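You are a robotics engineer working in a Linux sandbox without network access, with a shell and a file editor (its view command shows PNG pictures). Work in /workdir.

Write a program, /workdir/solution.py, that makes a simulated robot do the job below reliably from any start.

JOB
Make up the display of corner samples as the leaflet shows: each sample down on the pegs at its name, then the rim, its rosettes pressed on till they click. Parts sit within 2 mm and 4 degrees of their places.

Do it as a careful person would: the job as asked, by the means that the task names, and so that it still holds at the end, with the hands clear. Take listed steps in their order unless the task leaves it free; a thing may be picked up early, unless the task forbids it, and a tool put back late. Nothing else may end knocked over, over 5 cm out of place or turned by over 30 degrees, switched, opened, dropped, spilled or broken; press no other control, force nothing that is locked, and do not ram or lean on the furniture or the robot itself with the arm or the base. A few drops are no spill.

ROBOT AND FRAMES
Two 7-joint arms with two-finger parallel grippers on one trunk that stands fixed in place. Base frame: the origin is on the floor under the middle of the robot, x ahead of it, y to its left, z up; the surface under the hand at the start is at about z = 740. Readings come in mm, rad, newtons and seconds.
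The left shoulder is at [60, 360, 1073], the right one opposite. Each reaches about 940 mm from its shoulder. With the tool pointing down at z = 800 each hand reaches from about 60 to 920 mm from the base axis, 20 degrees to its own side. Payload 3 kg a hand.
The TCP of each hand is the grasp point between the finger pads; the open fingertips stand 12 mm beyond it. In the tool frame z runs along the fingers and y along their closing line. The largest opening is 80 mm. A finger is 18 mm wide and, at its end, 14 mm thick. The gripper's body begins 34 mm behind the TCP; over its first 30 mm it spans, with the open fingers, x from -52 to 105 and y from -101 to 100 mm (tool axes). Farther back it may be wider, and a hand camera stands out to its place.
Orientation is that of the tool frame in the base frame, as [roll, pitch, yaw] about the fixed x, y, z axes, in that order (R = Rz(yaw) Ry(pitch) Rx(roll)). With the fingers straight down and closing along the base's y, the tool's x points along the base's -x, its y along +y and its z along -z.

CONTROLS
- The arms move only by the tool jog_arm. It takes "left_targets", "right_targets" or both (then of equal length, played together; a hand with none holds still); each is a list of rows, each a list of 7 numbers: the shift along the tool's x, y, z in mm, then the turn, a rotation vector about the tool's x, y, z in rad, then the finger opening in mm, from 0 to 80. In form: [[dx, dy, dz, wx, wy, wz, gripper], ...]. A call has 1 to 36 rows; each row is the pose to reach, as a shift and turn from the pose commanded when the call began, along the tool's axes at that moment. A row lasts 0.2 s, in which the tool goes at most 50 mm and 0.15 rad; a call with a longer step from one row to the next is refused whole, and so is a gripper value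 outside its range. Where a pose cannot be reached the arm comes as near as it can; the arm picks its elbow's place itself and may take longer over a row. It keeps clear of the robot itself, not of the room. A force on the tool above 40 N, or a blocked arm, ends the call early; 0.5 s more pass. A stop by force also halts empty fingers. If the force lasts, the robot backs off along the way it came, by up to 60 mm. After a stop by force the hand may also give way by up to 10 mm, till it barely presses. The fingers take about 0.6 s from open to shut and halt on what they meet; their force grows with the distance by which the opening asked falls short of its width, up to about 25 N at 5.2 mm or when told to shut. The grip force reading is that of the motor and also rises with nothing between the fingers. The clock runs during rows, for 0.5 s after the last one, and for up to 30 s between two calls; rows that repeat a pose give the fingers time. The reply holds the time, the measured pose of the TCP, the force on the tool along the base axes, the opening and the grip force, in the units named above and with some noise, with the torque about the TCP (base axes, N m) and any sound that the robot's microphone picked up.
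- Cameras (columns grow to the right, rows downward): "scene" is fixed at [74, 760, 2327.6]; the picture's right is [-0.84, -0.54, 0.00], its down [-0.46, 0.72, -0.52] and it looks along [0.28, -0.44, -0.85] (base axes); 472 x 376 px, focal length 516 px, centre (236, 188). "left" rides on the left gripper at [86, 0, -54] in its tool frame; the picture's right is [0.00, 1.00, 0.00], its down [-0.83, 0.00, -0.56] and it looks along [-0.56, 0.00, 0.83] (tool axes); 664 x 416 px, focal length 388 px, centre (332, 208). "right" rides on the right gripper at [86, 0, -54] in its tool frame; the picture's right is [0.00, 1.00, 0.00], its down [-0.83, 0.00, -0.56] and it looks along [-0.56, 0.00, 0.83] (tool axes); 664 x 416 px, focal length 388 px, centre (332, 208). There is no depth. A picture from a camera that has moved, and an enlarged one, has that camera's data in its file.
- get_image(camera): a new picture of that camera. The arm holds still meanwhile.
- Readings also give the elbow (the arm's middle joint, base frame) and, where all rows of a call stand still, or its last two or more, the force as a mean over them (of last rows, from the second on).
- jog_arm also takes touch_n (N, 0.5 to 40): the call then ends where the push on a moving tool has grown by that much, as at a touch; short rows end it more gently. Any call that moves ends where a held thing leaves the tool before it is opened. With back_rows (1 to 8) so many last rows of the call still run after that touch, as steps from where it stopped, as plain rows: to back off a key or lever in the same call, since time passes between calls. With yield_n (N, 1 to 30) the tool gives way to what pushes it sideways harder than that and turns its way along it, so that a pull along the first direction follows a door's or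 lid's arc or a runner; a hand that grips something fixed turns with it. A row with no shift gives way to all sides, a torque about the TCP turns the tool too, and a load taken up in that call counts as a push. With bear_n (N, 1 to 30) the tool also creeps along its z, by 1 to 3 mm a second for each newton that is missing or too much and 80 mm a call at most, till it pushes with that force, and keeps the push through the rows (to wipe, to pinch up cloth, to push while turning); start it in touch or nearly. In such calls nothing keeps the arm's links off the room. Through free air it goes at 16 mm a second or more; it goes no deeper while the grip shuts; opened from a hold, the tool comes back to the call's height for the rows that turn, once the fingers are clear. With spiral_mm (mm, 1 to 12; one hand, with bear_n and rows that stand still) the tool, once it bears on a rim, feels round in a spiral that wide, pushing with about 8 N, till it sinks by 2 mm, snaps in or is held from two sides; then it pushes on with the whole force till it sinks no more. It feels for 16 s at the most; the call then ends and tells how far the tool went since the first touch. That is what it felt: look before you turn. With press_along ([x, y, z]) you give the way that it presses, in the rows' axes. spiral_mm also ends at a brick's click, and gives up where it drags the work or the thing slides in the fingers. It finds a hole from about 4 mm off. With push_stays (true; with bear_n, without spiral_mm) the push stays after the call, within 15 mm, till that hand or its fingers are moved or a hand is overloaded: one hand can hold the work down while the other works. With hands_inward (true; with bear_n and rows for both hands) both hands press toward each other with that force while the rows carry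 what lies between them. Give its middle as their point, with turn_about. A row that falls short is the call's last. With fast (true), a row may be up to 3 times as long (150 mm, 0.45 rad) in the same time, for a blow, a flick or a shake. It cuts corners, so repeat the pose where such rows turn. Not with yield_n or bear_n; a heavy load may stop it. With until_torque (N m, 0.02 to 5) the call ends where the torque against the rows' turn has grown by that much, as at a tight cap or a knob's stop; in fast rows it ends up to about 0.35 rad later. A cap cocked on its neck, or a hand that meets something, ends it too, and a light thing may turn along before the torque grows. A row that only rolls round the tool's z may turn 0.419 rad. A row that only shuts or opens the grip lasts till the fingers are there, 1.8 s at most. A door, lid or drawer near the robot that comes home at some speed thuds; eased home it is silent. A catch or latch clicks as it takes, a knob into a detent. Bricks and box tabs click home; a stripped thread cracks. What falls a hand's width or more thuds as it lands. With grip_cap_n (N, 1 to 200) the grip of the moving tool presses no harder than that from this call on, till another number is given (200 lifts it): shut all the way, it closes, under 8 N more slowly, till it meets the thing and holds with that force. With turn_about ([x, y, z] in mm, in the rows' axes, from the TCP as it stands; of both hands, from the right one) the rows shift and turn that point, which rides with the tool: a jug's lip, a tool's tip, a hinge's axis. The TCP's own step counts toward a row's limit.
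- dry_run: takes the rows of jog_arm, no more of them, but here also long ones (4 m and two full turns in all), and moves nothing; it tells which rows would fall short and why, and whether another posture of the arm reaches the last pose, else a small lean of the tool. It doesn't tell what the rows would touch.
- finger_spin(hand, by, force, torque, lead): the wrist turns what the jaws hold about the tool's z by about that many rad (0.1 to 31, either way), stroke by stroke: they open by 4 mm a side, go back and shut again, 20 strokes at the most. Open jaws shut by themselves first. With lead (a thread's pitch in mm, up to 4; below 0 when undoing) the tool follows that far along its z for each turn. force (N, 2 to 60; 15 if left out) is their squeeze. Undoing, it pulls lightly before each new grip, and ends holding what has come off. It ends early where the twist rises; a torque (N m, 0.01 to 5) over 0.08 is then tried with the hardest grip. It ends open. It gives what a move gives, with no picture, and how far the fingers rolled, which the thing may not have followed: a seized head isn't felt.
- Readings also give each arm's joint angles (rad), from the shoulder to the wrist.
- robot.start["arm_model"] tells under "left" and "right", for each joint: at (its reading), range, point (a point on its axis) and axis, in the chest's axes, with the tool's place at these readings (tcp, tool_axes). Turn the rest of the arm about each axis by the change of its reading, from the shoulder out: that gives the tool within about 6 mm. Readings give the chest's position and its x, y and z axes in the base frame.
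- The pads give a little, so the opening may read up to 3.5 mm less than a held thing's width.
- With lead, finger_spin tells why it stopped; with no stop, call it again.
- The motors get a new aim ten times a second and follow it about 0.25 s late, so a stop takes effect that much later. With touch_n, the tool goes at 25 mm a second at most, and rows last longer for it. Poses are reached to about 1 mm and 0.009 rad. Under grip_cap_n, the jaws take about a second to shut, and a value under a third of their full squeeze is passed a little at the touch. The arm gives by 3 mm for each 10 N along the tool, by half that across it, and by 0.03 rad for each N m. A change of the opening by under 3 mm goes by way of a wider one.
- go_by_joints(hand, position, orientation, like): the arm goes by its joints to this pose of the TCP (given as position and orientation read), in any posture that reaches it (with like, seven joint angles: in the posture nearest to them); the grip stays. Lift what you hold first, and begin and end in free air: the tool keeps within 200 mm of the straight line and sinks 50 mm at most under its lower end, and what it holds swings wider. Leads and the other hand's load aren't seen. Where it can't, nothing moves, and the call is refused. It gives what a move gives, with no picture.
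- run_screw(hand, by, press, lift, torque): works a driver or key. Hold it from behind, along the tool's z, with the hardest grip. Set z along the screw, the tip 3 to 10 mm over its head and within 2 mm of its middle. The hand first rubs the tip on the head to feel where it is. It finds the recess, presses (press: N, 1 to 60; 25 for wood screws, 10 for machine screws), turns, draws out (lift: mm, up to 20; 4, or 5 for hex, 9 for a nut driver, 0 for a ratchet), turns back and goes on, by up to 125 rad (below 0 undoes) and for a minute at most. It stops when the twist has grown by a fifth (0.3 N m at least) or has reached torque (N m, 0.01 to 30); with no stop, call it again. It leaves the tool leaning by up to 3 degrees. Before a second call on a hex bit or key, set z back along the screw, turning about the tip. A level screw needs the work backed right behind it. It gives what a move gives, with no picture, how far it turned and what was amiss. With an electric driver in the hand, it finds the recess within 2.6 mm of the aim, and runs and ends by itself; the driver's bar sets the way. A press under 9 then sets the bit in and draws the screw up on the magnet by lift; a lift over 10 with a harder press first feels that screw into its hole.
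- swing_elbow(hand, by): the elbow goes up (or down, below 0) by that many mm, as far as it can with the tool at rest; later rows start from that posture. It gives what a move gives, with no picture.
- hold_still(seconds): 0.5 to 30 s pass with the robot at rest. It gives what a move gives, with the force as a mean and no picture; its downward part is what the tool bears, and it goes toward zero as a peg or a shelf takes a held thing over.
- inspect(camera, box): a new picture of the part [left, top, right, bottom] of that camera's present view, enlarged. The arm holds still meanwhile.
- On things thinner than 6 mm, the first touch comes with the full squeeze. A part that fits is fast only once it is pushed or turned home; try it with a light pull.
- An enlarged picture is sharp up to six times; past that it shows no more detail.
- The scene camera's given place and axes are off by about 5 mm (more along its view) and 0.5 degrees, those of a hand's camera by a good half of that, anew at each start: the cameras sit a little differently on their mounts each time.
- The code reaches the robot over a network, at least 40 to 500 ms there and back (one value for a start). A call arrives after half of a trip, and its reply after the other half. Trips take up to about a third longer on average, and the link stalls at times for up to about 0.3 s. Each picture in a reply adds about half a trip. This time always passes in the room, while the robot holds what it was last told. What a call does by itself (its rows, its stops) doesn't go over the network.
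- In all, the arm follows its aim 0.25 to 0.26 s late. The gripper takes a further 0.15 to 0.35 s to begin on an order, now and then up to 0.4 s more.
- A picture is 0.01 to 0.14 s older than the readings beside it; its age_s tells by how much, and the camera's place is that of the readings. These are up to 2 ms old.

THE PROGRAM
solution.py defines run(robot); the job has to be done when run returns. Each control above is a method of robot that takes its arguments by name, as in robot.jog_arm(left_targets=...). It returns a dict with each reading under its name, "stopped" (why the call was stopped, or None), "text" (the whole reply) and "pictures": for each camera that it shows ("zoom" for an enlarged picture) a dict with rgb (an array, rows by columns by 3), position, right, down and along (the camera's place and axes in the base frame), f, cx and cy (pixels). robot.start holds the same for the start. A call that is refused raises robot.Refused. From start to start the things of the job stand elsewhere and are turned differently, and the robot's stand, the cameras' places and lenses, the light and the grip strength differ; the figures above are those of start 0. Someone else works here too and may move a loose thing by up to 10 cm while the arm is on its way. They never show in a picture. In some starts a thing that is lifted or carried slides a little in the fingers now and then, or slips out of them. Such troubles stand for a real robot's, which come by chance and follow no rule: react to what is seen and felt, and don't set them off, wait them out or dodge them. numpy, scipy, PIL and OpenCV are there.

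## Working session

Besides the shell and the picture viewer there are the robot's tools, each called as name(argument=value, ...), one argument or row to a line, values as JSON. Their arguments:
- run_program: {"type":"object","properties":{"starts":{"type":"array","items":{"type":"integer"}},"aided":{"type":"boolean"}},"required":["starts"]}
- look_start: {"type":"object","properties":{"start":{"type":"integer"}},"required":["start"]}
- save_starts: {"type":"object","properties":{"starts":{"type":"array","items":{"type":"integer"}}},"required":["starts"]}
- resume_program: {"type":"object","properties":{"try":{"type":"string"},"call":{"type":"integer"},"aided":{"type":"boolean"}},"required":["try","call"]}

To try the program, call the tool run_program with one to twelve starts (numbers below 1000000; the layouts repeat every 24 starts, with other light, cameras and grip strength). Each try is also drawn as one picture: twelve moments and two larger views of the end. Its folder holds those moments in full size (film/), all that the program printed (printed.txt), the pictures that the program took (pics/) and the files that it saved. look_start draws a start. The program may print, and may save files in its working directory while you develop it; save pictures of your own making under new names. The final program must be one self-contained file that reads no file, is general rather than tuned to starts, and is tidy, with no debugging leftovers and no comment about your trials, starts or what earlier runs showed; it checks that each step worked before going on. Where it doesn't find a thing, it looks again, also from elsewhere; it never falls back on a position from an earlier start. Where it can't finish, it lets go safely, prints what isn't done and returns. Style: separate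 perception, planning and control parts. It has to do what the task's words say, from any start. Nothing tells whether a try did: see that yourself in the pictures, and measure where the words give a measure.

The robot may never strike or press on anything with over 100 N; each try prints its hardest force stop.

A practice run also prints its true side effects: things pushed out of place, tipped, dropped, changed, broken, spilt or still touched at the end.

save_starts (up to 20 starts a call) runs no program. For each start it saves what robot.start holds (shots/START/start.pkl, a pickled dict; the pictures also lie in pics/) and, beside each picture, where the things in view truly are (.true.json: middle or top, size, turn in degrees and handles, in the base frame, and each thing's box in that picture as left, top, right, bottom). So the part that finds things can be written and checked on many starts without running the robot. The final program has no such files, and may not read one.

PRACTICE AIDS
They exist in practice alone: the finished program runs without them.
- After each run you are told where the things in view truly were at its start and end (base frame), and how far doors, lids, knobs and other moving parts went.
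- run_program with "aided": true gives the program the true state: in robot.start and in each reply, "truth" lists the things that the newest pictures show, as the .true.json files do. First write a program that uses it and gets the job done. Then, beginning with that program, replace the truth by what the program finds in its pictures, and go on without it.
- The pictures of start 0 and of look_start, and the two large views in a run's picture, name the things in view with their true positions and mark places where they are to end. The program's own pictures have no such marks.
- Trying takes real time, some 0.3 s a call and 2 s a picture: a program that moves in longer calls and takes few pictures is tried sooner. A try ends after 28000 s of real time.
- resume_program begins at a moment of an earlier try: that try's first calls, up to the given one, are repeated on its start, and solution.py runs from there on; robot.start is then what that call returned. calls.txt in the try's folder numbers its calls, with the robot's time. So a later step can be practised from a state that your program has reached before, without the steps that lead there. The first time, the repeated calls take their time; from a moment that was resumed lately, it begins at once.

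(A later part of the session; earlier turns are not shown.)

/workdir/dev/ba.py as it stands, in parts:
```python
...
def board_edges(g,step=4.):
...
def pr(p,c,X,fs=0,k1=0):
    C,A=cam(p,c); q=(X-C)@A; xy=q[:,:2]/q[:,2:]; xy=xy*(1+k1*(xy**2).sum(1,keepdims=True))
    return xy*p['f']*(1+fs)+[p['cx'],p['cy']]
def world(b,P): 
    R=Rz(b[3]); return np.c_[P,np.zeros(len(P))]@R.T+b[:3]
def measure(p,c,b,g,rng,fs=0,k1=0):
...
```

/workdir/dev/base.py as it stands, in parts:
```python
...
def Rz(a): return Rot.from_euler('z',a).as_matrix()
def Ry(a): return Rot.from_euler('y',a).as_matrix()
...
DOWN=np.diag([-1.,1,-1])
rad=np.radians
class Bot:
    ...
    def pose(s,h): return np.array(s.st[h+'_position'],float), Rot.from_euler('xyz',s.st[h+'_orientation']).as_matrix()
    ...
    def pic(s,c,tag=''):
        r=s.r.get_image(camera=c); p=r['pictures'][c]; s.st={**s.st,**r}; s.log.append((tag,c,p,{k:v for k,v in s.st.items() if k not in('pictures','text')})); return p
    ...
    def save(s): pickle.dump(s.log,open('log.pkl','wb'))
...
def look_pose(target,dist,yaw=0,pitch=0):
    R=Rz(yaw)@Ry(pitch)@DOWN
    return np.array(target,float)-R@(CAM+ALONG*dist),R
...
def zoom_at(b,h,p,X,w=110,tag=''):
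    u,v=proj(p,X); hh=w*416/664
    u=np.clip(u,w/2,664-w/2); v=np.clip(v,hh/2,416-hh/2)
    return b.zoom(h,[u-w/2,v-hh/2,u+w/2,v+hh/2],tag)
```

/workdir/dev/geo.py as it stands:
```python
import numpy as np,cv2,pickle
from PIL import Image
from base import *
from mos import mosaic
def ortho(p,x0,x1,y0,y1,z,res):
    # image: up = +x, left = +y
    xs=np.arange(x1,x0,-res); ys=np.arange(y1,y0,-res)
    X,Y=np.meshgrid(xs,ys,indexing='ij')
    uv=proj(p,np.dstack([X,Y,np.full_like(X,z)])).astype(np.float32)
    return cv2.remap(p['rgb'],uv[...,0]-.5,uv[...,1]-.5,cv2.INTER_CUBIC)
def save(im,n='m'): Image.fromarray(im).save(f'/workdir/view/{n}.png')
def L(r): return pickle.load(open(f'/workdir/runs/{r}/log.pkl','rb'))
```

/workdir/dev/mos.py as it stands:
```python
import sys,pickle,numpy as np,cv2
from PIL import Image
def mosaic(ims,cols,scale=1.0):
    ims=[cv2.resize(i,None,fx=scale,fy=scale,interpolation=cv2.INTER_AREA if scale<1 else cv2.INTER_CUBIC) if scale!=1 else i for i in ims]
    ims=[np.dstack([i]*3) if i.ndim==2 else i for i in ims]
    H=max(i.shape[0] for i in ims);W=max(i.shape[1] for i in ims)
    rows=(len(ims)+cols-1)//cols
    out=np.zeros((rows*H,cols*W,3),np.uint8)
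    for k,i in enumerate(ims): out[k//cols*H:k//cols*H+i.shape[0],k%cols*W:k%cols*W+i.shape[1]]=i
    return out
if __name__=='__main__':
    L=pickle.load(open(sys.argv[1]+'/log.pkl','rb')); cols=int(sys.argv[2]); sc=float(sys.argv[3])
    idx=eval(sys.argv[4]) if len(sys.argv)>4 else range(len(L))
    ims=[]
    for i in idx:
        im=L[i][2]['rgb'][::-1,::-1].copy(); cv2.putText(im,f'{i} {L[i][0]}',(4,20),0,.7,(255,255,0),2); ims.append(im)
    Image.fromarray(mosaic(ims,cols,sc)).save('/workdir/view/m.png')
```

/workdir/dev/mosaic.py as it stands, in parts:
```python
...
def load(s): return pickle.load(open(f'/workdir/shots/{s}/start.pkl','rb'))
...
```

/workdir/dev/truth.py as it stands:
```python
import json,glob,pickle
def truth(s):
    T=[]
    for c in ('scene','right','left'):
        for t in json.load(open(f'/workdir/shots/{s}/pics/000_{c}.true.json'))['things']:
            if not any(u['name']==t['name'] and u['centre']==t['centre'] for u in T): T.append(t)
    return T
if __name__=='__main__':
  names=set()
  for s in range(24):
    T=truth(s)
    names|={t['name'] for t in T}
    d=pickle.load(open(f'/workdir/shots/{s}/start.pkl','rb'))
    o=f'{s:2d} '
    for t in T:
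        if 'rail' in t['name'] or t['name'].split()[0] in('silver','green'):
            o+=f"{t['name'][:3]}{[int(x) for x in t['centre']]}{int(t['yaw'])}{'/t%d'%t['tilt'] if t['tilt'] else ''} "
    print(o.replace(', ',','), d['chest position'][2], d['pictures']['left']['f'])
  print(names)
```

View /workdir/view/m.png

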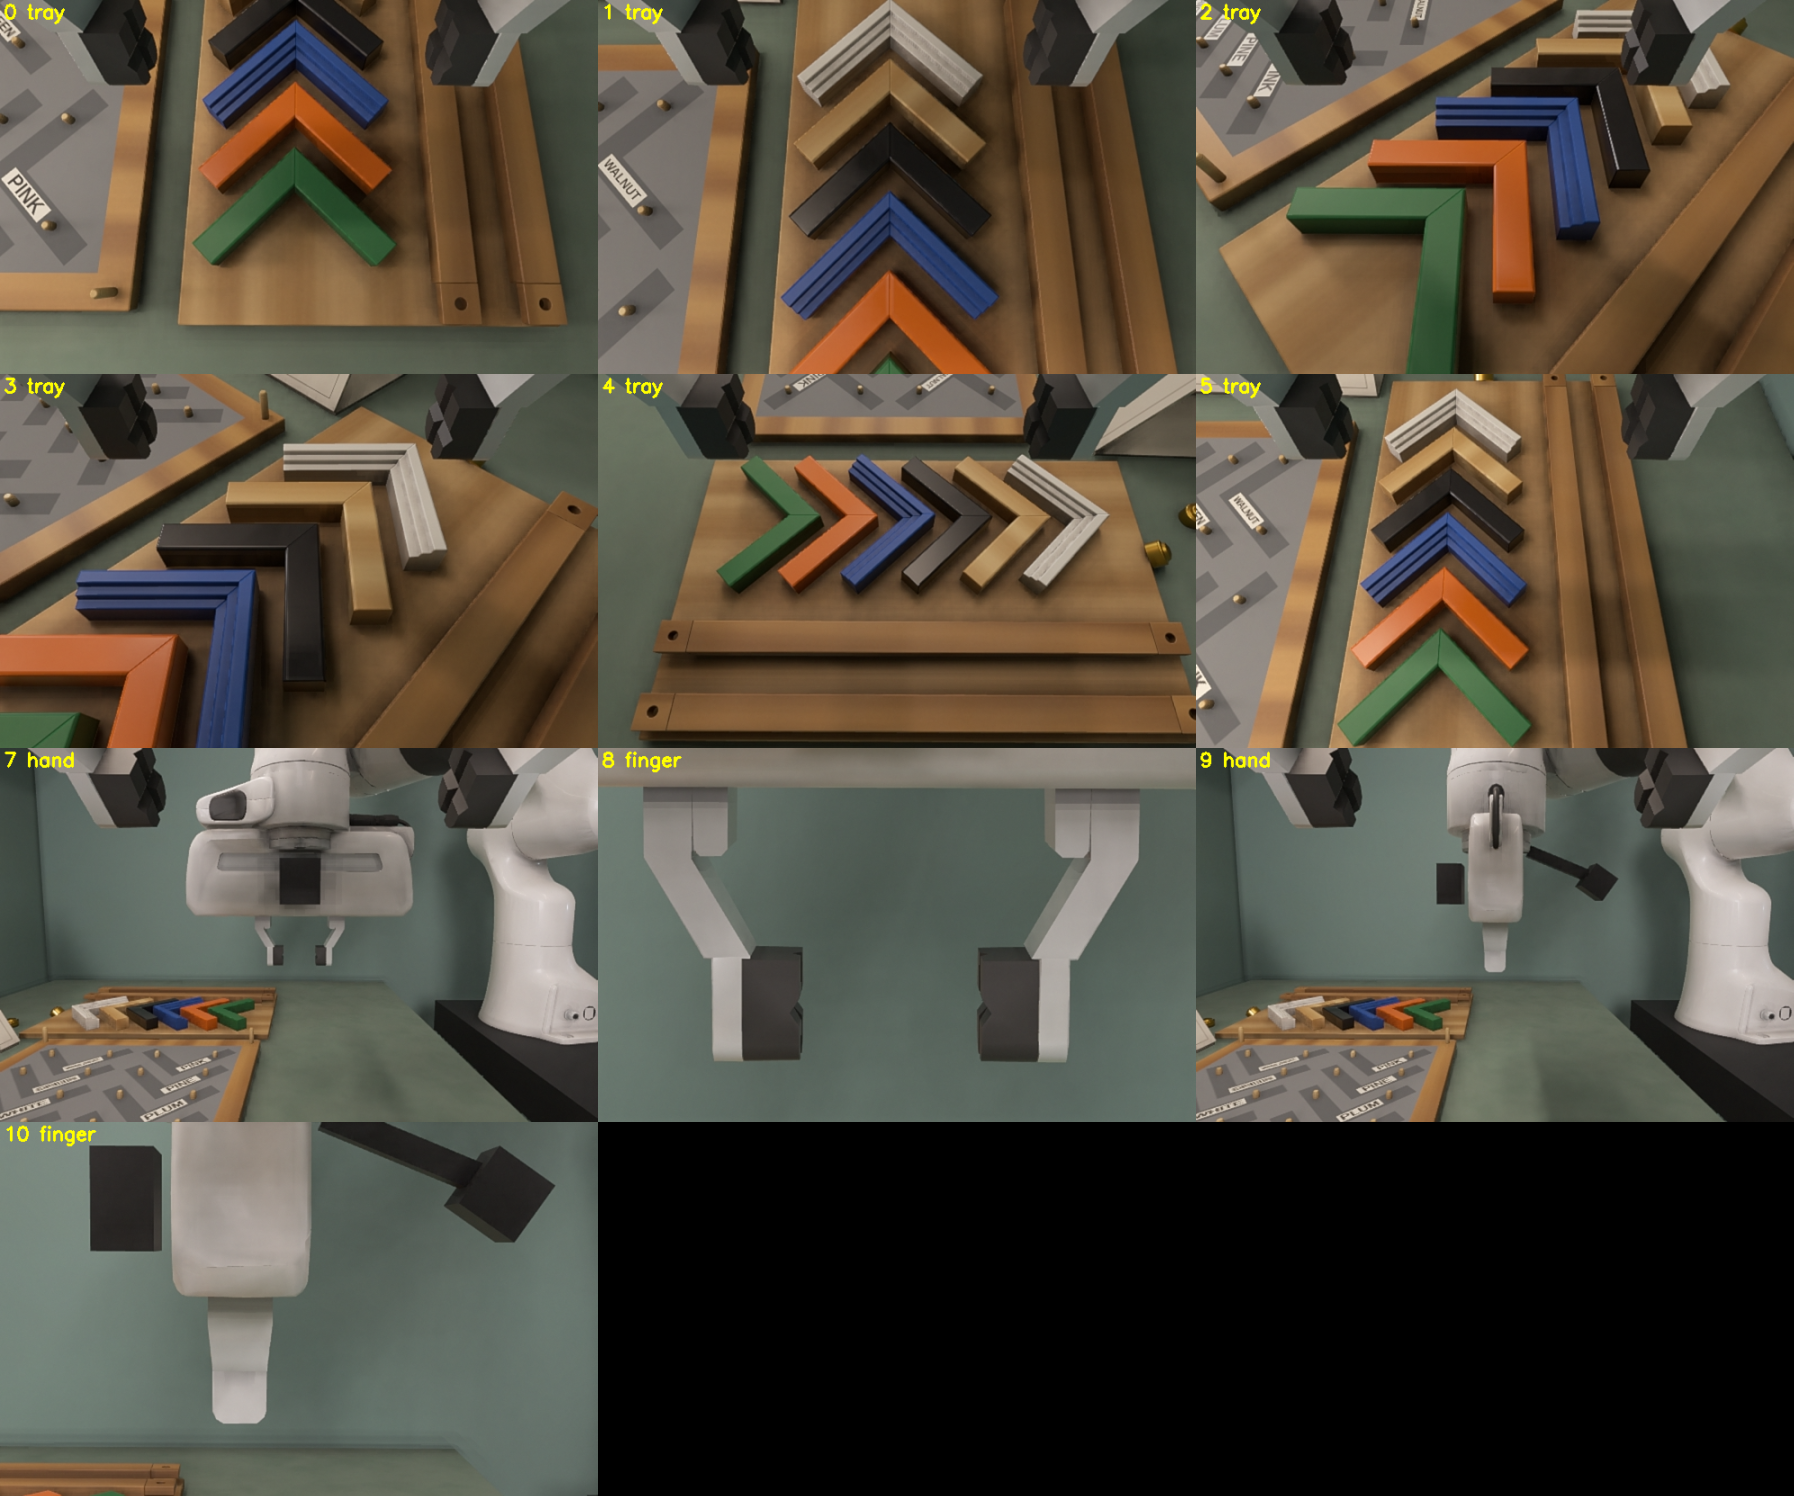

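```bash
cd /workdir; cat > dev/base2.py <<'E'
SHOULDER={'left':np.array([60.,360,1073]),'right':np.array([60.,-360,1073])}
SGN={'left':-1,'right':1}
def split(R):
    z=R[:,2]; ax=np.cross([0,0,-1.],z); s=np.linalg.norm(ax)
    t=ax/s*np.arctan2(s,-z[2]) if s>1e-9 else np.zeros(3)
    Q=Rot.from_rotvec(-t).as_matrix()@R@DOWN.T
    return t,np.arctan2(Q[1,0],Q[0,0])
def az(h,p): d=np.asarray(p)-SHOULDER[h]; return np.arctan2(d[1],d[0])
def near(a,b): return b+(a-b+np.pi)%(2*np.pi)-np.pi
class Bot2(Bot):
    def rows(s,h,p1,R1,g,step=45,turn=.13,hold=1):
        p,R=s.pose(h); p1=np.array(p1,float); t0,y0=split(R); t1,y1=split(R1)
        y0=near(y0,az(h,p)-SGN[h]*s.st[h+'_joint angles'][6]); y1=near(y1,az(h,p1)+SGN[h]*rad(45))
        n=max(1,int(np.ceil(max(np.linalg.norm(p1-p)/step,(abs(y1-y0)+np.linalg.norm(t1-t0))/turn))))
        out=[]
        for k in list(range(1,n+1))+[n]*hold:
            a=k/n; Rk=Rot.from_rotvec(t0+(t1-t0)*a).as_matrix()@Rz(y0+(y1-y0)*a)@DOWN
            out.append([*(R.T@(p1-p)*a),*Rot.from_matrix(R.T@Rk).as_rotvec(),g])
        if len(out)>20+hold: out=out[:20]
        return out,n<=20
    def go(s,h,p1,R1=None,g=None,step=45,hold=1,**kw):
        if R1 is None: R1=s.pose(h)[1]
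        if g is not None: s.grip[h]=g
        for k in range(6):
            rows,last=s.rows(h,p1,R1,s.grip[h],step,hold=hold)
            r=s.r.jog_arm(**{h+'_targets':[[float(x) for x in q] for q in rows]},**kw); s.st=r
            if last or r['stopped']: break
        e=np.linalg.norm(s.pose(h)[0]-p1); ea=Rot.from_matrix(s.pose(h)[1].T@R1).magnitude()
        if (e>4 or ea>.03) and not kw: print('SHORT',h,np.round(p1),round(e,1),round(ea,3),r['stopped'],[l for l in r['text'].split('\n') if not l.startswith(('left_','right_','chest','time'))],r[h+'_joint angles'])
        return r
    def view(s,h,t,d,yaw=0,pitch=0,tag=''):
        s.go(h,*look_pose(t,d,rad(yaw),rad(pitch)),hold=6); return s.pic(h,tag)
E
cat > dev/e5.py <<'E'
def run(robot):
    import time; t0=time.time()
    b=Bot2(robot)
    b.go('left',[400,400,1050],DOWN)
    for h,sg,y0 in (('right',1,-110),('left',-1,-10)):
        for t,d,y,pt in [([660,y0,750],380,0,15),([640,y0,750],230,0,0),([640,y0,750],200,0,30),([640,y0,750],230,-45*sg,0),([640,y0,750],230,90*sg,25),([640,y0,750],230,90*sg,-15),([640,y0,750],260,180*sg,0),([600,y0,750],160,135*sg,0)]:
            p=b.view(h,t,d,y,pt,'board')
        b.go(h,[600,y0,1000])
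        names=['green','orange','blue','black','beige','white'] if h=='right' else ['silver','gold','pink','brown','red','purple']
        T={t['name'].split()[0]:t for t in robot.start['truth']}
        for n in names:
            c=np.array(T[n]['centre']); a=rad(T[n]['yaw']-135)
            e=c+Rz(a)@np.array([-6.4,53.7*sg,0])
            b.go(h,*look_pose(e,260,a-sg*rad(45),rad(-22)),hold=6); p=b.pic(h,n)
            zoom_at(b,h,p,e,110,n)
        b.go(h,[400,-400*sg,1050],DOWN)
    b.save(); print('real',time.time()-t0)
E
cat dev/base.py dev/base2.py dev/e5.py > solution.py
```

```text
(no output)
```

run_program(
  starts=[0],
  aided=true,
)

```text
start 0: the program ran to its end; ended at 121 s after 77 calls; force stops 0; side effects: none; picture: runs/008_start0/film.png
truly, at the start (base frame, mm): gold corner sample middle [566.0, 212.0, 761.0], turned 137.0 degrees; black corner sample middle [679.0, -346.0, 760.0], turned 135.0 degrees; red corner sample middle [702.0, 216.0, 761.0], turned 137.0 degrees; white corner sample middle [770.0, -346.0, 761.0], turned 135.0 degrees; green corner sample middle [543.0, -346.0, 760.0], turned 135.0 degrees; brown corner sample middle [656.0, 215.0, 761.0], turned 137.0 degrees; blue corner sample middle [634.0, -346.0, 761.0], turned 135.0 degrees; silver corner sample middle [520.0, 210.0, 761.0], turned 137.0 degrees; orange corner sample middle [588.0, -346.0, 760.0], turned 135.0 degrees; purple corner sample middle [747.0, 218.0, 761.0], turned 137.0 degrees; beige corner sample middle [725.0, -346.0, 760.0], turned 135.0 degrees; pink corner sample middle [611.0, 213.0, 761.0], turned 137.0 degrees; short rim rail middle [654.0, 310.0, 758.0], turned 2.0 degrees; long rim rail middle [680.0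, -441.0, 758.0], turned 0.0 degrees; short rim rail middle [653.0, 358.0, 758.0], turned 2.0 degrees; long rim rail middle [680.0, -489.0, 758.0], turned 0.0 degrees
truly, at the end (base frame, mm): gold corner sample middle [566.0, 212.0, 761.0], turned 137.0 degrees; black corner sample middle [679.0, -346.0, 760.0], turned 135.0 degrees; red corner sample middle [702.0, 216.0, 761.0], turned 137.0 degrees; white corner sample middle [770.0, -346.0, 761.0], turned 135.0 degrees; green corner sample middle [543.0, -346.0, 760.0], turned 135.0 degrees; brown corner sample middle [656.0, 215.0, 761.0], turned 137.0 degrees; blue corner sample middle [634.0, -346.0, 761.0], turned 135.0 degrees; silver corner sample middle [520.0, 210.0, 761.0], turned 137.0 degrees; orange corner sample middle [588.0, -346.0, 760.0], turned 135.0 degrees; purple corner sample middle [747.0, 218.0, 761.0], turned 137.0 degrees; beige corner sample middle [725.0, -346.0, 760.0], turned 135.0 degrees; pink corner sample middle [611.0, 213.0, 761.0], turned 137.0 degrees; short rim rail middle [654.0, 310.0, 758.0], turned 2.0 degrees; long rim rail middle [680.0, -441.0, 758.0], turned 0.0 degrees; short rim rail middle [653.0, 358.0, 758.0], turned 2.0 degrees; long rim rail middle [680.0, -489.0, 758.0], turned 0.0 degrees
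SHORT left [673. -10. 860.] 3.8 0.032 None ['left hand out of reach, approached as far as the arm can: row 5 (row 5: the arm is stretched; short by 4.0 mm and 0.035 rad)', "left joints allow a turn about the tool's z of: [4.189, -1.571]"] [0.396, 1.241, 0.23, 0.604, 0.021, 1.738, 0.522]
real 79.35557532310486
```

```bash
cd /workdir/dev; cat > ba2.py <<'E'
from ba import *
l=L('008_start0')
idx=[i for i in range(len(l)) if l[i][0]=='board']
for i in idx:
    tag,h,p,st=l[i]; R=Rot.from_euler('xyz',st[h+'_orientation']).as_matrix(); print(h,R.T@(p['position']-st[h+'_position']),R.T@p['along'],R.T@p['right'])
for free in (0,1):
    x=np.r_[655.7,-66.1,755.9,-.004,np.radians([-.1,.04,.07]),-2,1.1,1.5,np.radians([.07,-.27,.14]),1.6,1,3, 45.4,149,65.3,85,18, 0,0,0,0]
    def un(x,h): 
        j=h=='left'; g=x[16:21].copy(); g[1]=149; return x[4+6*j:10+6*j],x[:4],g,x[21+2*j]*free,x[22+2*j]*free
    for rng in (5,3,2,2):
        M=[]
        for i in idx:
            c,b,g,fs,k1=un(x,l[i][1]); M.append(measure(l[i][2],c,b,g,rng,fs,k1))
        def res(x,split=False):
            o=[];P=board_edges(un(x,'')[2])[0]
            for i,(k,u,n) in zip(idx,M):
                c,b,g,fs,k1=un(x,l[i][1]); o.append(((pr(l[i][2],c,world(b,P[k]),fs,k1)-u)*n).sum(1))
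            return o if split else np.concatenate(o)
        x=least_squares(res,x,loss='cauchy',f_scale=rng/6,x_scale='jac').x
    print('board',x[:4],'\nR',np.degrees(x[4:7]),x[7:10],'\nL',np.degrees(x[10:13]),x[13:16],'\ng',x[16:21],x[21:]*100)
    print([(len(r),round(float(np.median(abs(r))),2)) for r in res(x,True)])
    if not free: pickle.dump(x,open('cal0.pkl','wb'))
    for i,(k,u,n) in zip(idx,M):
        c,b,g,fs,k1=un(x,l[i][1]);P=board_edges(g)[0]
        y=least_squares(lambda d:((pr(l[i][2],c,world(b+d,P[k]),fs,k1)-u)*n).sum(1),np.zeros(4),loss='cauchy',f_scale=.3)
        if not free: print(i,y.x[:3],np.degrees(y.x[3]).round(3),np.median(abs(y.fun)).round(3))
E
python3 ba2.py; cd ..; python3 dev/mos.py runs/008_start0 4 0.7 "[9,11,13,15,17,19,29,31,33,35,37,39]"
```

```text
right [ 86.265   0.491 -54.907] [-0.56  -0.001  0.828] [-0.001  1.     0.   ]
right [ 86.414   0.53  -54.728] [-0.561  0.001  0.828] [ 0.001  1.    -0.   ]
right [ 86.402   0.376 -55.002] [-0.561 -0.001  0.828] [-0.     1.     0.001]
right [ 86.552   0.605 -54.8  ] [-0.562 -0.002  0.827] [-0.001  1.     0.002]
right [ 85.89   -0.19  -55.222] [-0.561  0.001  0.828] [-0.     1.    -0.001]
right [ 85.834  -0.333 -54.505] [-0.562  0.     0.827] [-0.     1.    -0.001]
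right [ 86.492  -0.238 -54.573] [-0.563 -0.     0.826] [-0.001  1.    -0.001]
right [ 86.169  -0.542 -54.927] [-0.562  0.001  0.827] [-0.001  1.    -0.001]
left [ 84.682  -0.271 -54.595] [-0.563 -0.     0.827] [-0.  1.  0.]
left [ 84.608  -0.118 -54.031] [-0.562 -0.     0.827] [-0.  1.  0.]
left [ 85.09   -0.5   -55.032] [-0.562 -0.001  0.828] [-0.     1.     0.001]
left [ 85.34   -1.541 -54.332] [-0.562 -0.     0.827] [-0.  1.  0.]
left [ 85.946   1.663 -54.45 ] [-0.563 -0.001  0.827] [-0.001  1.     0.   ]
left [ 86.069   1.592 -54.147] [-0.563 -0.001  0.827] [-0.001  1.     0.001]
left [ 87.676   0.649 -54.261] [-0.563 -0.001  0.827] [-0.001  1.    -0.   ]
left [ 86.906   1.527 -54.099] [-0.563 -0.002  0.827] [-0.002  1.     0.001]
board [655.464 -66.638 754.407  -0.01 ] 
R [-0.132 -0.012  0.348] [-2.15   0.214  3.349] 
L [-0.024 -0.258  0.387] [ 1.728 -0.586  4.51 ] 
g [ 4.525e+01 -7.734e+11  6.524e+01  8.470e+01  1.793e+01] [0. 0. 0. 0.]
[(504, 0.17), (455, 0.23), (319, 0.33), (416, 0.14), (386, 0.16), (485, 0.41), (427, 0.19), (231, 0.66), (504, 0.12), (437, 0.15), (306, 0.15), (381, 0.21), (347, 0.16), (498, 0.19), (425, 0.21), (226, 0.27)]
0 [-0.339 -0.258  0.643] 0.004 0.061
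1 [-0.155  0.252  0.096] -0.003 0.105
2 [-0.224  0.059 -0.31 ] 0.043 0.094
3 [-0.236  0.164  0.076] 0.065 0.089
4 [-0.129  0.19   0.076] 0.024 0.076
5 [ 0.122  0.877 -0.816] -0.148 0.182
6 [-0.154  0.185  0.129] 0.017 0.116
7 [-0.315 -0.093 -0.265] 0.013 0.149
20 [ 0.497 -0.694  0.46 ] 0.036 0.055
21 [ 0.403 -0.089 -0.395] 0.01 0.07
22 [ 0.237 -0.247 -0.128] 0.037 0.128
23 [ 0.526 -0.291 -0.351] -0.033 0.109
24 [ 0.298 -0.336 -0.18 ] 0.033 0.124
25 [0.126 0.049 0.055] -0.109 0.112
26 [0.386 0.009 0.444] 0.017 0.104
27 [ 0.28  -0.493 -0.231] 0.032 0.208
board [655.454 -66.717 754.343  -0.01 ] 
R [-0.142  0.023  0.376] [-2.307  0.183  2.508] 
L [-0.034 -0.298  0.403] [ 1.89  -0.632  3.611] 
g [ 4.524e+01 -1.083e+10  6.520e+01  8.465e+01  1.792e+01] [ 0.47  -0.057  0.418  0.298]
[(504, 0.13), (455, 0.23), (320, 0.3), (416, 0.16), (385, 0.16), (485, 0.48), (427, 0.19), (233, 0.6), (504, 0.08), (437, 0.17), (306, 0.14), (382, 0.16), (347, 0.16), (499, 0.18), (425, 0.17), (228, 0.17)]
```

View /workdir/view/m.png

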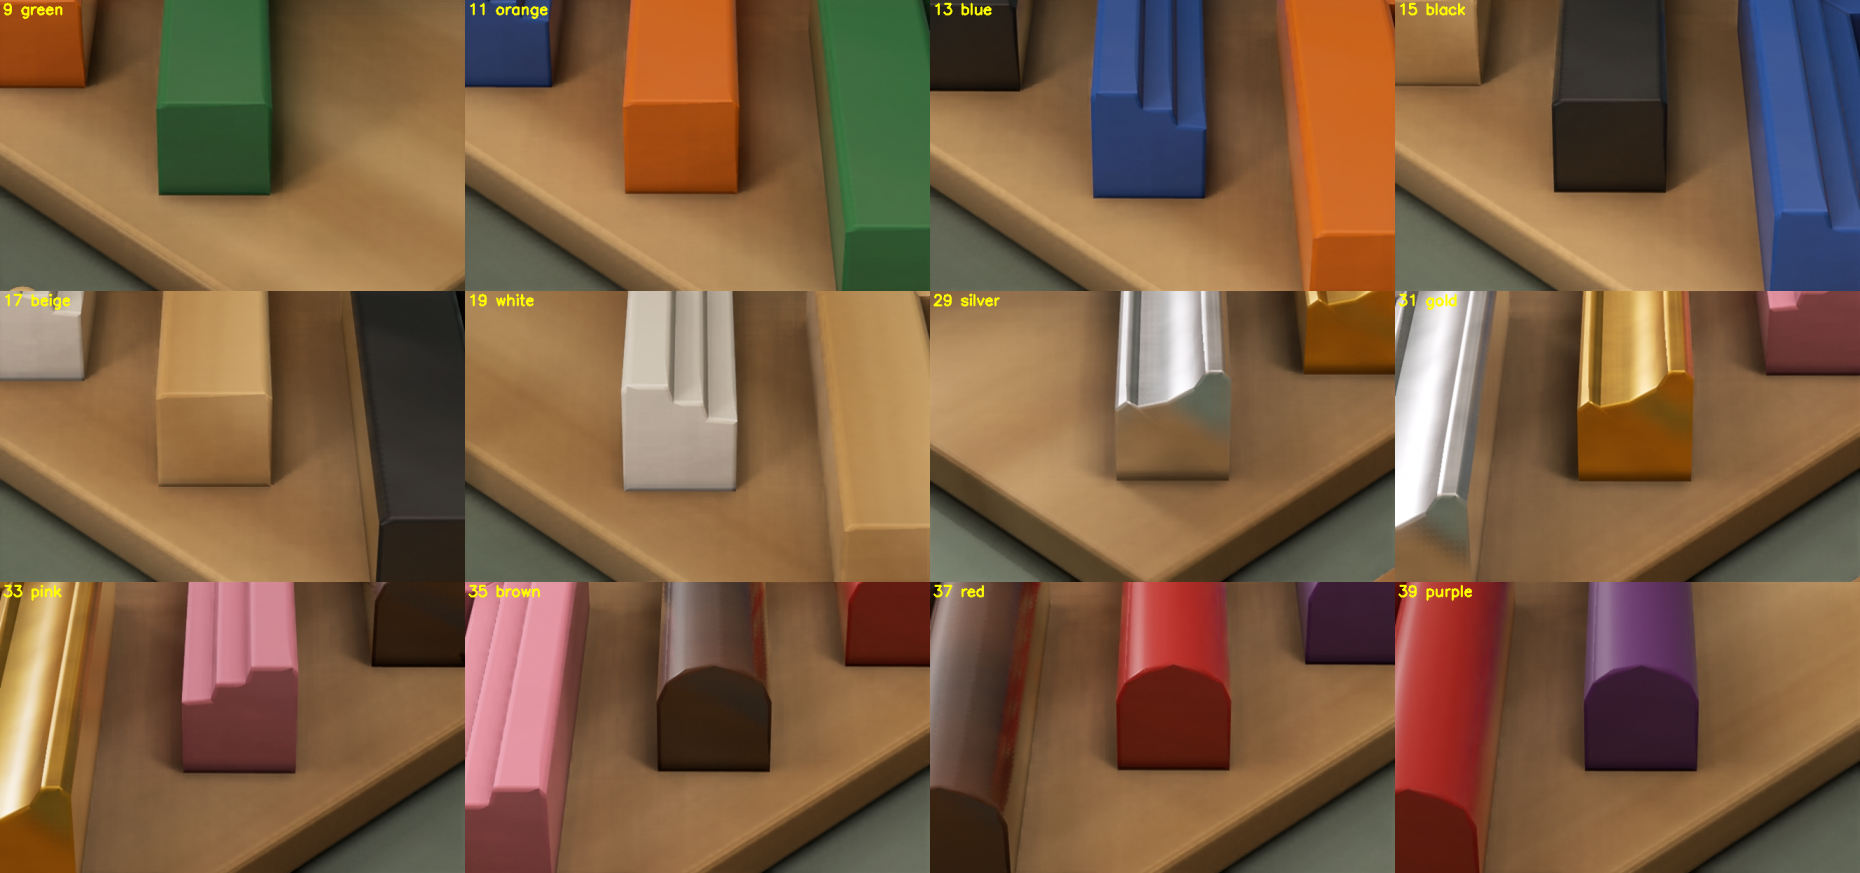

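```bash
cd /workdir/dev; cat > ba2.py <<'E'
from ba import *
l=L('008_start0')
idx=[i for i in range(len(l)) if l[i][0]=='board']
for h in('right','left'):
    A=[];B=[]
    for tag,hh,p,st in l:
        if hh!=h: continue
        R=Rot.from_euler('xyz',st[h+'_orientation']).as_matrix(); A.append(np.c_[R,np.eye(3)]);B.append(p['position']-st[h+'_position'])
    A=np.vstack(A);B=np.hstack(B); y=np.linalg.lstsq(A,B,rcond=None)[0]; print(h,y,np.std(A@y-B))
for free in (0,1):
    x=np.r_[655.7,-66.1,755.9,-.004,np.radians([-.1,.04,.07]),-2,1.1,1.5,np.radians([.07,-.27,.14]),1.6,1,3, 45.4,149,65.3,85,18, 0,0,0,0, 0,0,0,0]
    def un(x,h): 
        j=h=='left'; g=x[16:21].copy(); g[1]=149; return x[4+6*j:10+6*j],x[:4]+j*x[25:29],g,x[21+2*j]*free,x[22+2*j]*free
    for rng in (5,3,2,2):
        M=[]
        for i in idx:
            c,b,g,fs,k1=un(x,l[i][1]); M.append(measure(l[i][2],c,b,g,rng,fs,k1))
        def res(x,split=False):
            o=[];P=board_edges(un(x,'')[2])[0]
            for i,(k,u,n) in zip(idx,M):
                c,b,g,fs,k1=un(x,l[i][1]); o.append(((pr(l[i][2],c,world(b,P[k]),fs,k1)-u)*n).sum(1))
            return o if split else np.concatenate(o+[[x[17]-149],x[21:25]])
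        x=least_squares(res,x,loss='cauchy',f_scale=rng/6,x_scale='jac').x
    print('board',x[:4],x[25:],'\nR',np.degrees(x[4:7]),x[7:10],'\nL',np.degrees(x[10:13]),x[13:16],'\ng',x[16:21],x[21:25]*100)
    print([(len(r),round(float(np.median(abs(r))),2)) for r in res(x,True)])
    if not free: pickle.dump(x,open('cal0.pkl','wb'))
    for i,(k,u,n) in zip(idx,M):
        c,b,g,fs,k1=un(x,l[i][1]);P=board_edges(g)[0]
        y=least_squares(lambda d:((pr(l[i][2],c,world(b+d,P[k]),fs,k1)-u)*n).sum(1),np.zeros(4),loss='cauchy',f_scale=.3)
        if not free: print(i,y.x[:3],np.degrees(y.x[3]).round(3),np.median(abs(y.fun)).round(3))
E
python3 ba2.py
```

```text
right [ 86.294   0.01  -54.189   0.233   0.414   0.566] 0.15090852702830537
left [ 86.29    0.056 -54.225   1.59   -0.453  -0.037] 0.13291057117697413
board [654.935 -65.764 754.485  -0.   ] [ 1.292 -0.652 -0.236 -0.001] 
R [-0.119  0.101 -0.126] [-2.496  0.312  2.614] 
L [ 0.085 -0.072 -0.035] [ 1.055 -0.176  3.854] 
g [ 45.403 149.     65.344  84.909  17.988] [0. 0. 0. 0.]
[(504, 0.12), (453, 0.16), (320, 0.1), (416, 0.09), (385, 0.09), (487, 0.14), (427, 0.14), (233, 0.19), (504, 0.07), (441, 0.2), (305, 0.1), (383, 0.14), (346, 0.1), (499, 0.11), (425, 0.17), (236, 0.15)]
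0 [-0.12  -0.194  0.26 ] -0.013 0.054
1 [ 0.069  0.162 -0.07 ] 0.017 0.053
2 [-0.018 -0.028 -0.115] 0.005 0.063
3 [ 0.021  0.023 -0.058] 0.032 0.073
4 [-0.062  0.042  0.165] -0.001 0.057
5 [ 0.128  0.027 -0.165] -0.043 0.081
6 [ 0.059 -0.12   0.215] 0.009 0.089
7 [0.103 0.006 0.073] -0.012 0.115
20 [ 0.016 -0.101  0.123] 0.013 0.052
21 [ 0.102  0.128 -0.23 ] -0.004 0.068
22 [-0.036 -0.05   0.012] 0.005 0.079
23 [ 0.257 -0.093 -0.175] -0.008 0.101
24 [ 0.119 -0.108  0.101] 0.01 0.069
25 [-0.084  0.249  0.088] 0.002 0.065
26 [0.072 0.044 0.366] 0.001 0.066
27 [-0.111 -0.047 -0.161] -0.008 0.102
board [654.916 -65.865 754.476  -0.   ] [ 1.302 -0.598 -0.26  -0.001] 
R [-0.127  0.103 -0.138] [-2.504  0.279  2.782] 
L [ 0.077 -0.085 -0.04 ] [ 1.112 -0.217  3.567] 
g [ 45.377 149.     65.306  84.863  17.976] [ 0.039 -0.169  0.21  -0.014]
[(504, 0.11), (453, 0.15), (320, 0.11), (416, 0.09), (385, 0.08), (487, 0.15), (427, 0.15), (233, 0.16), (504, 0.07), (441, 0.21), (305, 0.11), (383, 0.14), (346, 0.1), (499, 0.1), (425, 0.17), (236, 0.14)]
```

```bash
cd /workdir/dev; cat > prof.py <<'E'
from ba import *
from truth import truth
x=pickle.load(open('cal0.pkl','rb'))
CAL={'right':x[4:10],'left':x[10:16]}; OFF={'right':np.zeros(3),'left':x[25:28]}
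def rect(p,h,o,U,V,ur,vr,res,grid=5):
    us=np.arange(ur[0],ur[1],res); vs=np.arange(vr[1],vr[0],-res); A,B=np.meshgrid(us,vs)
    X=np.array(o)+OFF[h]+A.reshape(-1,1)*U+B.reshape(-1,1)*V
    uv=pr(p,CAL[h],X).reshape(*A.shape,2).astype(np.float32)
    im=cv2.remap(p['rgb'],uv[...,0]-.5,uv[...,1]-.5,cv2.INTER_CUBIC)
    im=(255*(im/255.)**.75).astype(np.uint8)
    for u in np.arange(np.ceil(ur[0]),ur[1]):
        for v in np.arange(np.ceil(vr[0]),vr[1]):
            if u%grid==0 and v%grid==0: cv2.circle(im,(int(round((u-ur[0])/res)),int(round((vr[1]-v)/res))),3 if u==0 and v==0 else 1,(0,255,255),-1)
    return im
if __name__=='__main__':
  l=L('008_start0'); T={t['name'].split()[0]:t for t in truth(0)}; ims=[]
  for i in (11,19,31,37):
    n,h,p,st=l[i]; sg=1 if h=='right' else -1
    c=np.array(T[n]['centre']);c[2]=751; a=rad(T[n]['yaw']-135); ap=c+Rz(a)@[60.1,0,0]
    u=Rz(a)@[-.7071,.7071*sg,0]; v=Rz(a)@[-.7071,-.7071*sg,0]
    ims.append(rect(p,h,ap+85*u,v,np.array([0,0,1]),(-3,21),(-3,24),.05,2))
  l=L('005_start0'); b=x[:4]
  def facing(i,o,ur,vr,res,g=2):
    n,h,p,st=l[i]; d=o-p['position']; U=np.array([d[1],-d[0],0]); U/=np.linalg.norm(U)
    return rect(p,h,o,U,np.array([0,0,1]),ur,vr,res,g)
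  s=.7071
  ims.append(facing(6,world(b,np.array([[-65.4-(59.5-9)*s,149-5*45.43-68.5*s]]))[0],(-12,12),(-5,22),.05))
  ims.append(facing(5,world(b,np.array([[-141,-172.]]))[0],(-12,12),(0,27),.05))
  ims.append(facing(11,np.array([921,-331,740.]),(-12,12),(-8,19),.05))
  save(mosaic(ims,4))
E
python3 prof.py
```

```text
(no output)
```

View /workdir/view/m.png

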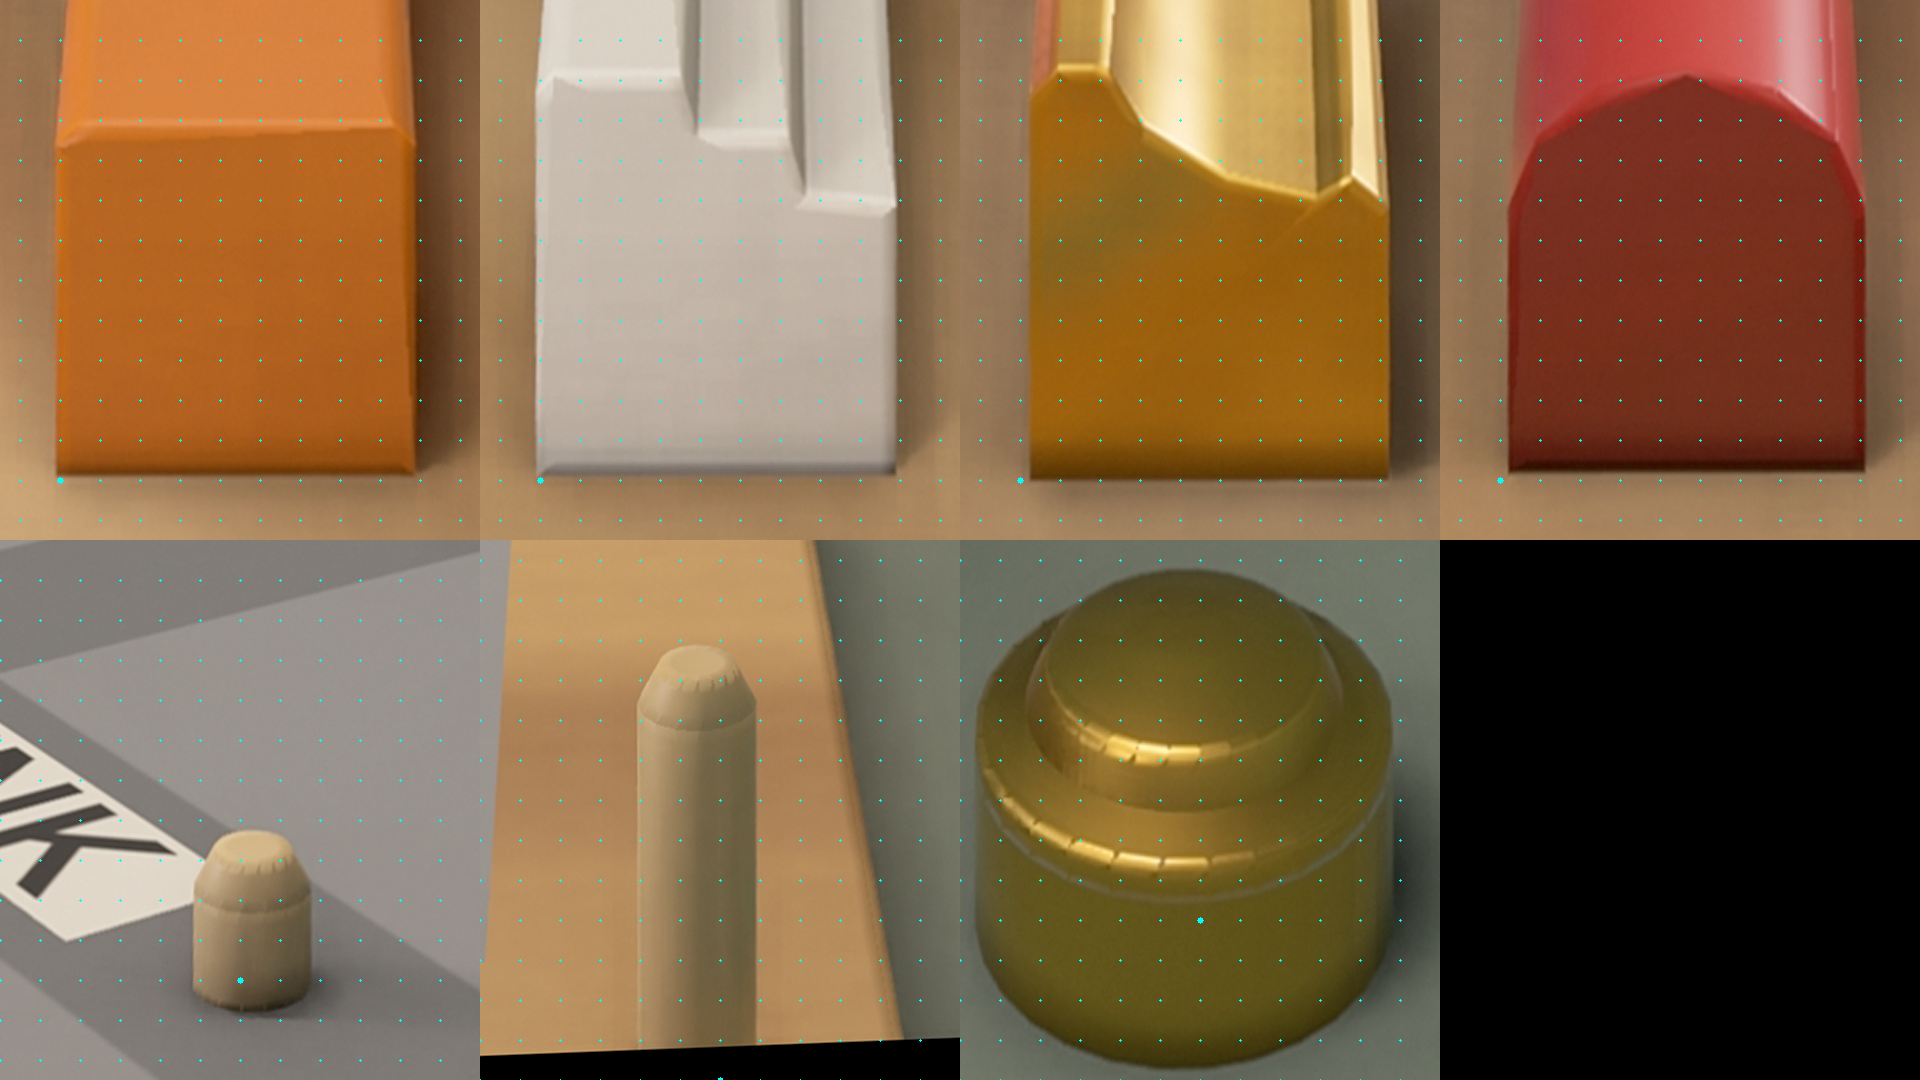

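```bash
cd /workdir/dev; python3 - <<'E'
from prof import *
l=L('004_start0'); p=l[0][2]
# corners in the turned picture
c=np.array([[80.5,388.5],[541.5,400],[499.5,109.5],[139.5,110]]); uv=np.array([664,416])-c
def res(x):
    R=Rz(x[3])@Ry(x[4]); W,H=x[5:7]
    X=np.array([[0,W/2,0],[0,-W/2,0],[0,-W/2,H],[0,W/2,H]])@R.T+[x[0],x[1],743]
    return (pr(p,CAL['right'],X)-uv).ravel()
y=least_squares(res,[845,-50,0,0,.5,400,280]); print(y.x,np.degrees(y.x[3:5]),y.fun)
# ortho maps of start pictures
ims=[]
for s in (3,5,7,16,20,21):
    d=pickle.load(open(f'/workdir/shots/{s}/start.pkl','rb'))['pictures']
    a=ortho(d['right'],380,1100,-820,660,740,2); b=ortho(d['left'],380,1100,-820,660,740,2)
    m=np.arange(a.shape[1])<(660-(d['left']['position'][1]+d['right']['position'][1])/2)/2
    im=np.where(m[None,:,None],b,a).copy()
    for x in range(400,1100,100):
        for y in range(-800,660,100): cv2.circle(im,(int((660-y)/2),int((1100-x)/2)),2 if y else 4,(255,255,0) if x!=800 else (255,0,0),-1)
    cv2.putText(im,str(s),(5,30),0,1,(255,255,0),2); ims.append(im)
save(mosaic(ims,2))
E
```

```text
[   861.967    -48.986 -12704.273     -0.037      0.523    424.131    303.425] [-2.132 29.987] [ 0.055 -0.062  0.068  0.06  -0.089  0.074 -0.068 -0.078]
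```

View /workdir/view/m.png

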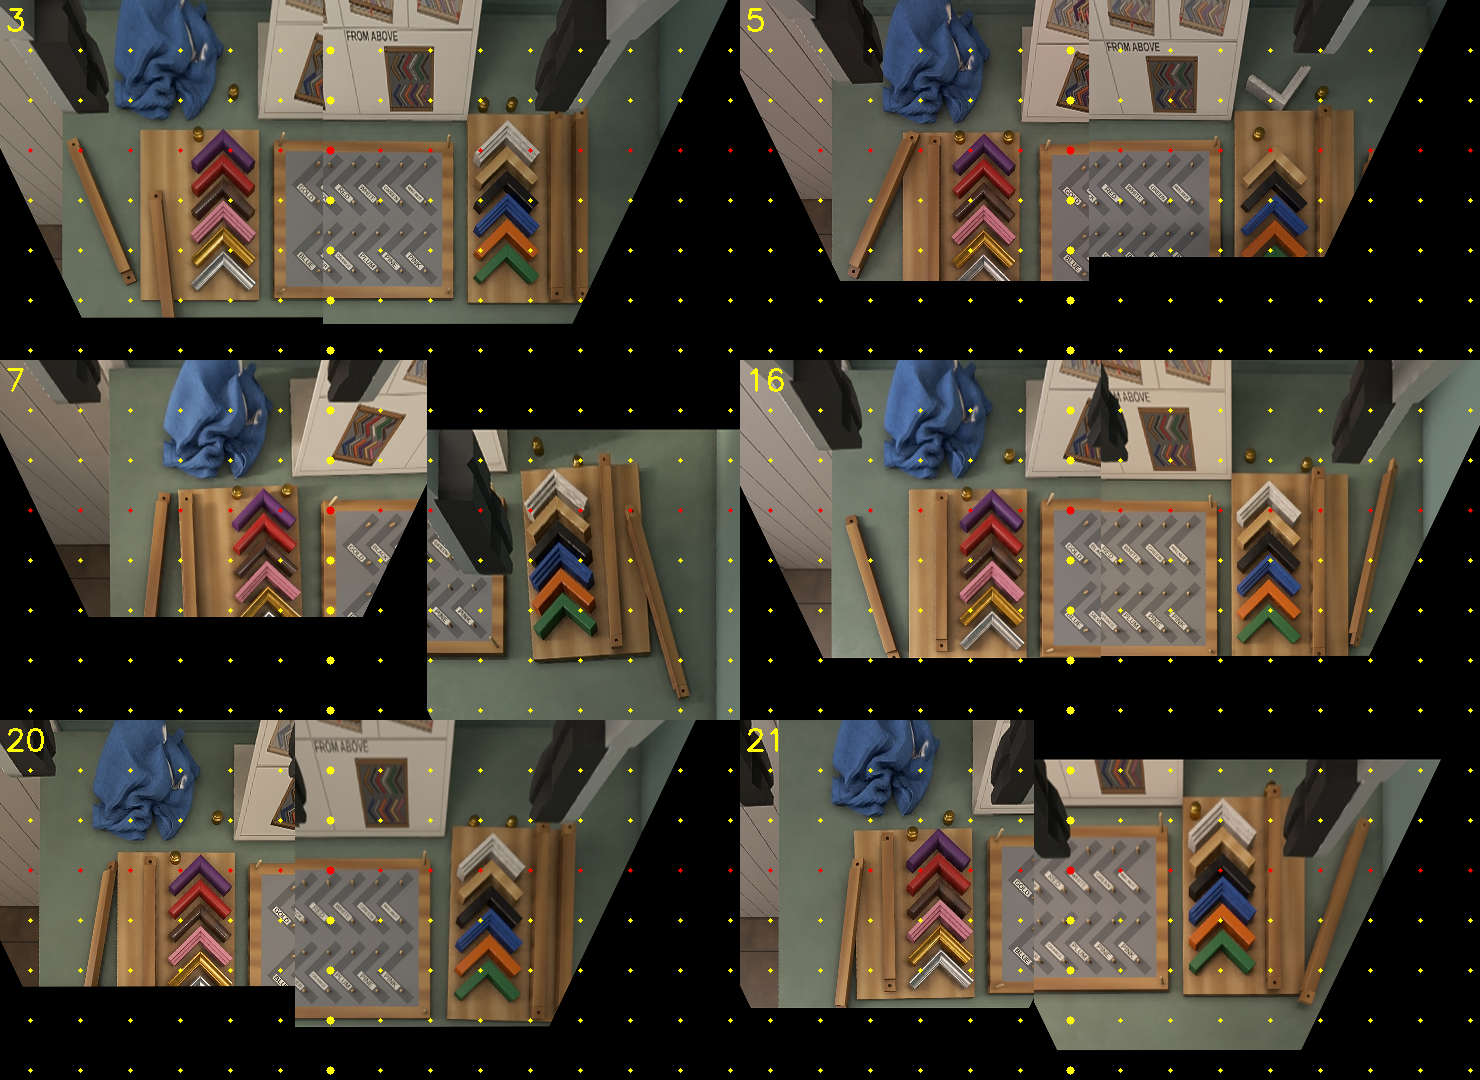

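```bash
cd /workdir; cat > dev/e6.py <<'E'
def run(robot):
    b=Bot2(robot)
    T={t['name'].split()[0]:t for t in robot.start['truth']}
    by=T['blue']['centre'][1]+280; bx=T['blue']['centre'][0]+20
    tr={}
    def view(*a):
        b.go(a[0],*look_pose(a[1],a[2],rad(a[3]),rad(a[4])),hold=5)
        r=robot.get_image(camera=a[0]); b.log.append((a[5],a[0],r['pictures'][a[0]],{k:v for k,v in b.st.items() if k not in('pictures','text')}))
        for t in r['truth']:
            if 'ros' in t['name']: tr[tuple(t['centre'])]=t
    b.go('left',[400,400,1080],DOWN)
    for h,s in (('right',1),('left',-1)):
        view(h,[660,-70-110*s,750],430,0,15,'first')
        view(h,[bx-15,by-45*s,750],210,-45*s,0,'board')
        view(h,[bx-15,by-45*s,750],250,90*s,22,'board')
        view(h,[bx-50,by-45*s,750],190,150*s,0,'board')
        view(h,[400,by-120*s,750],400,0,20,'front')
        view(h,[640,by-370*s,750],400,0,20,'tray')
        view(h,[850,by-330*s,750],330,0,0,'far')
        b.go(h,[400,-400*s,1080],DOWN)
    b.save(); pickle.dump(list(tr.values()),open('ros.pkl','wb'))
E
cat dev/base.py dev/base2.py dev/e6.py > solution.py
```

```text
(no output)
```

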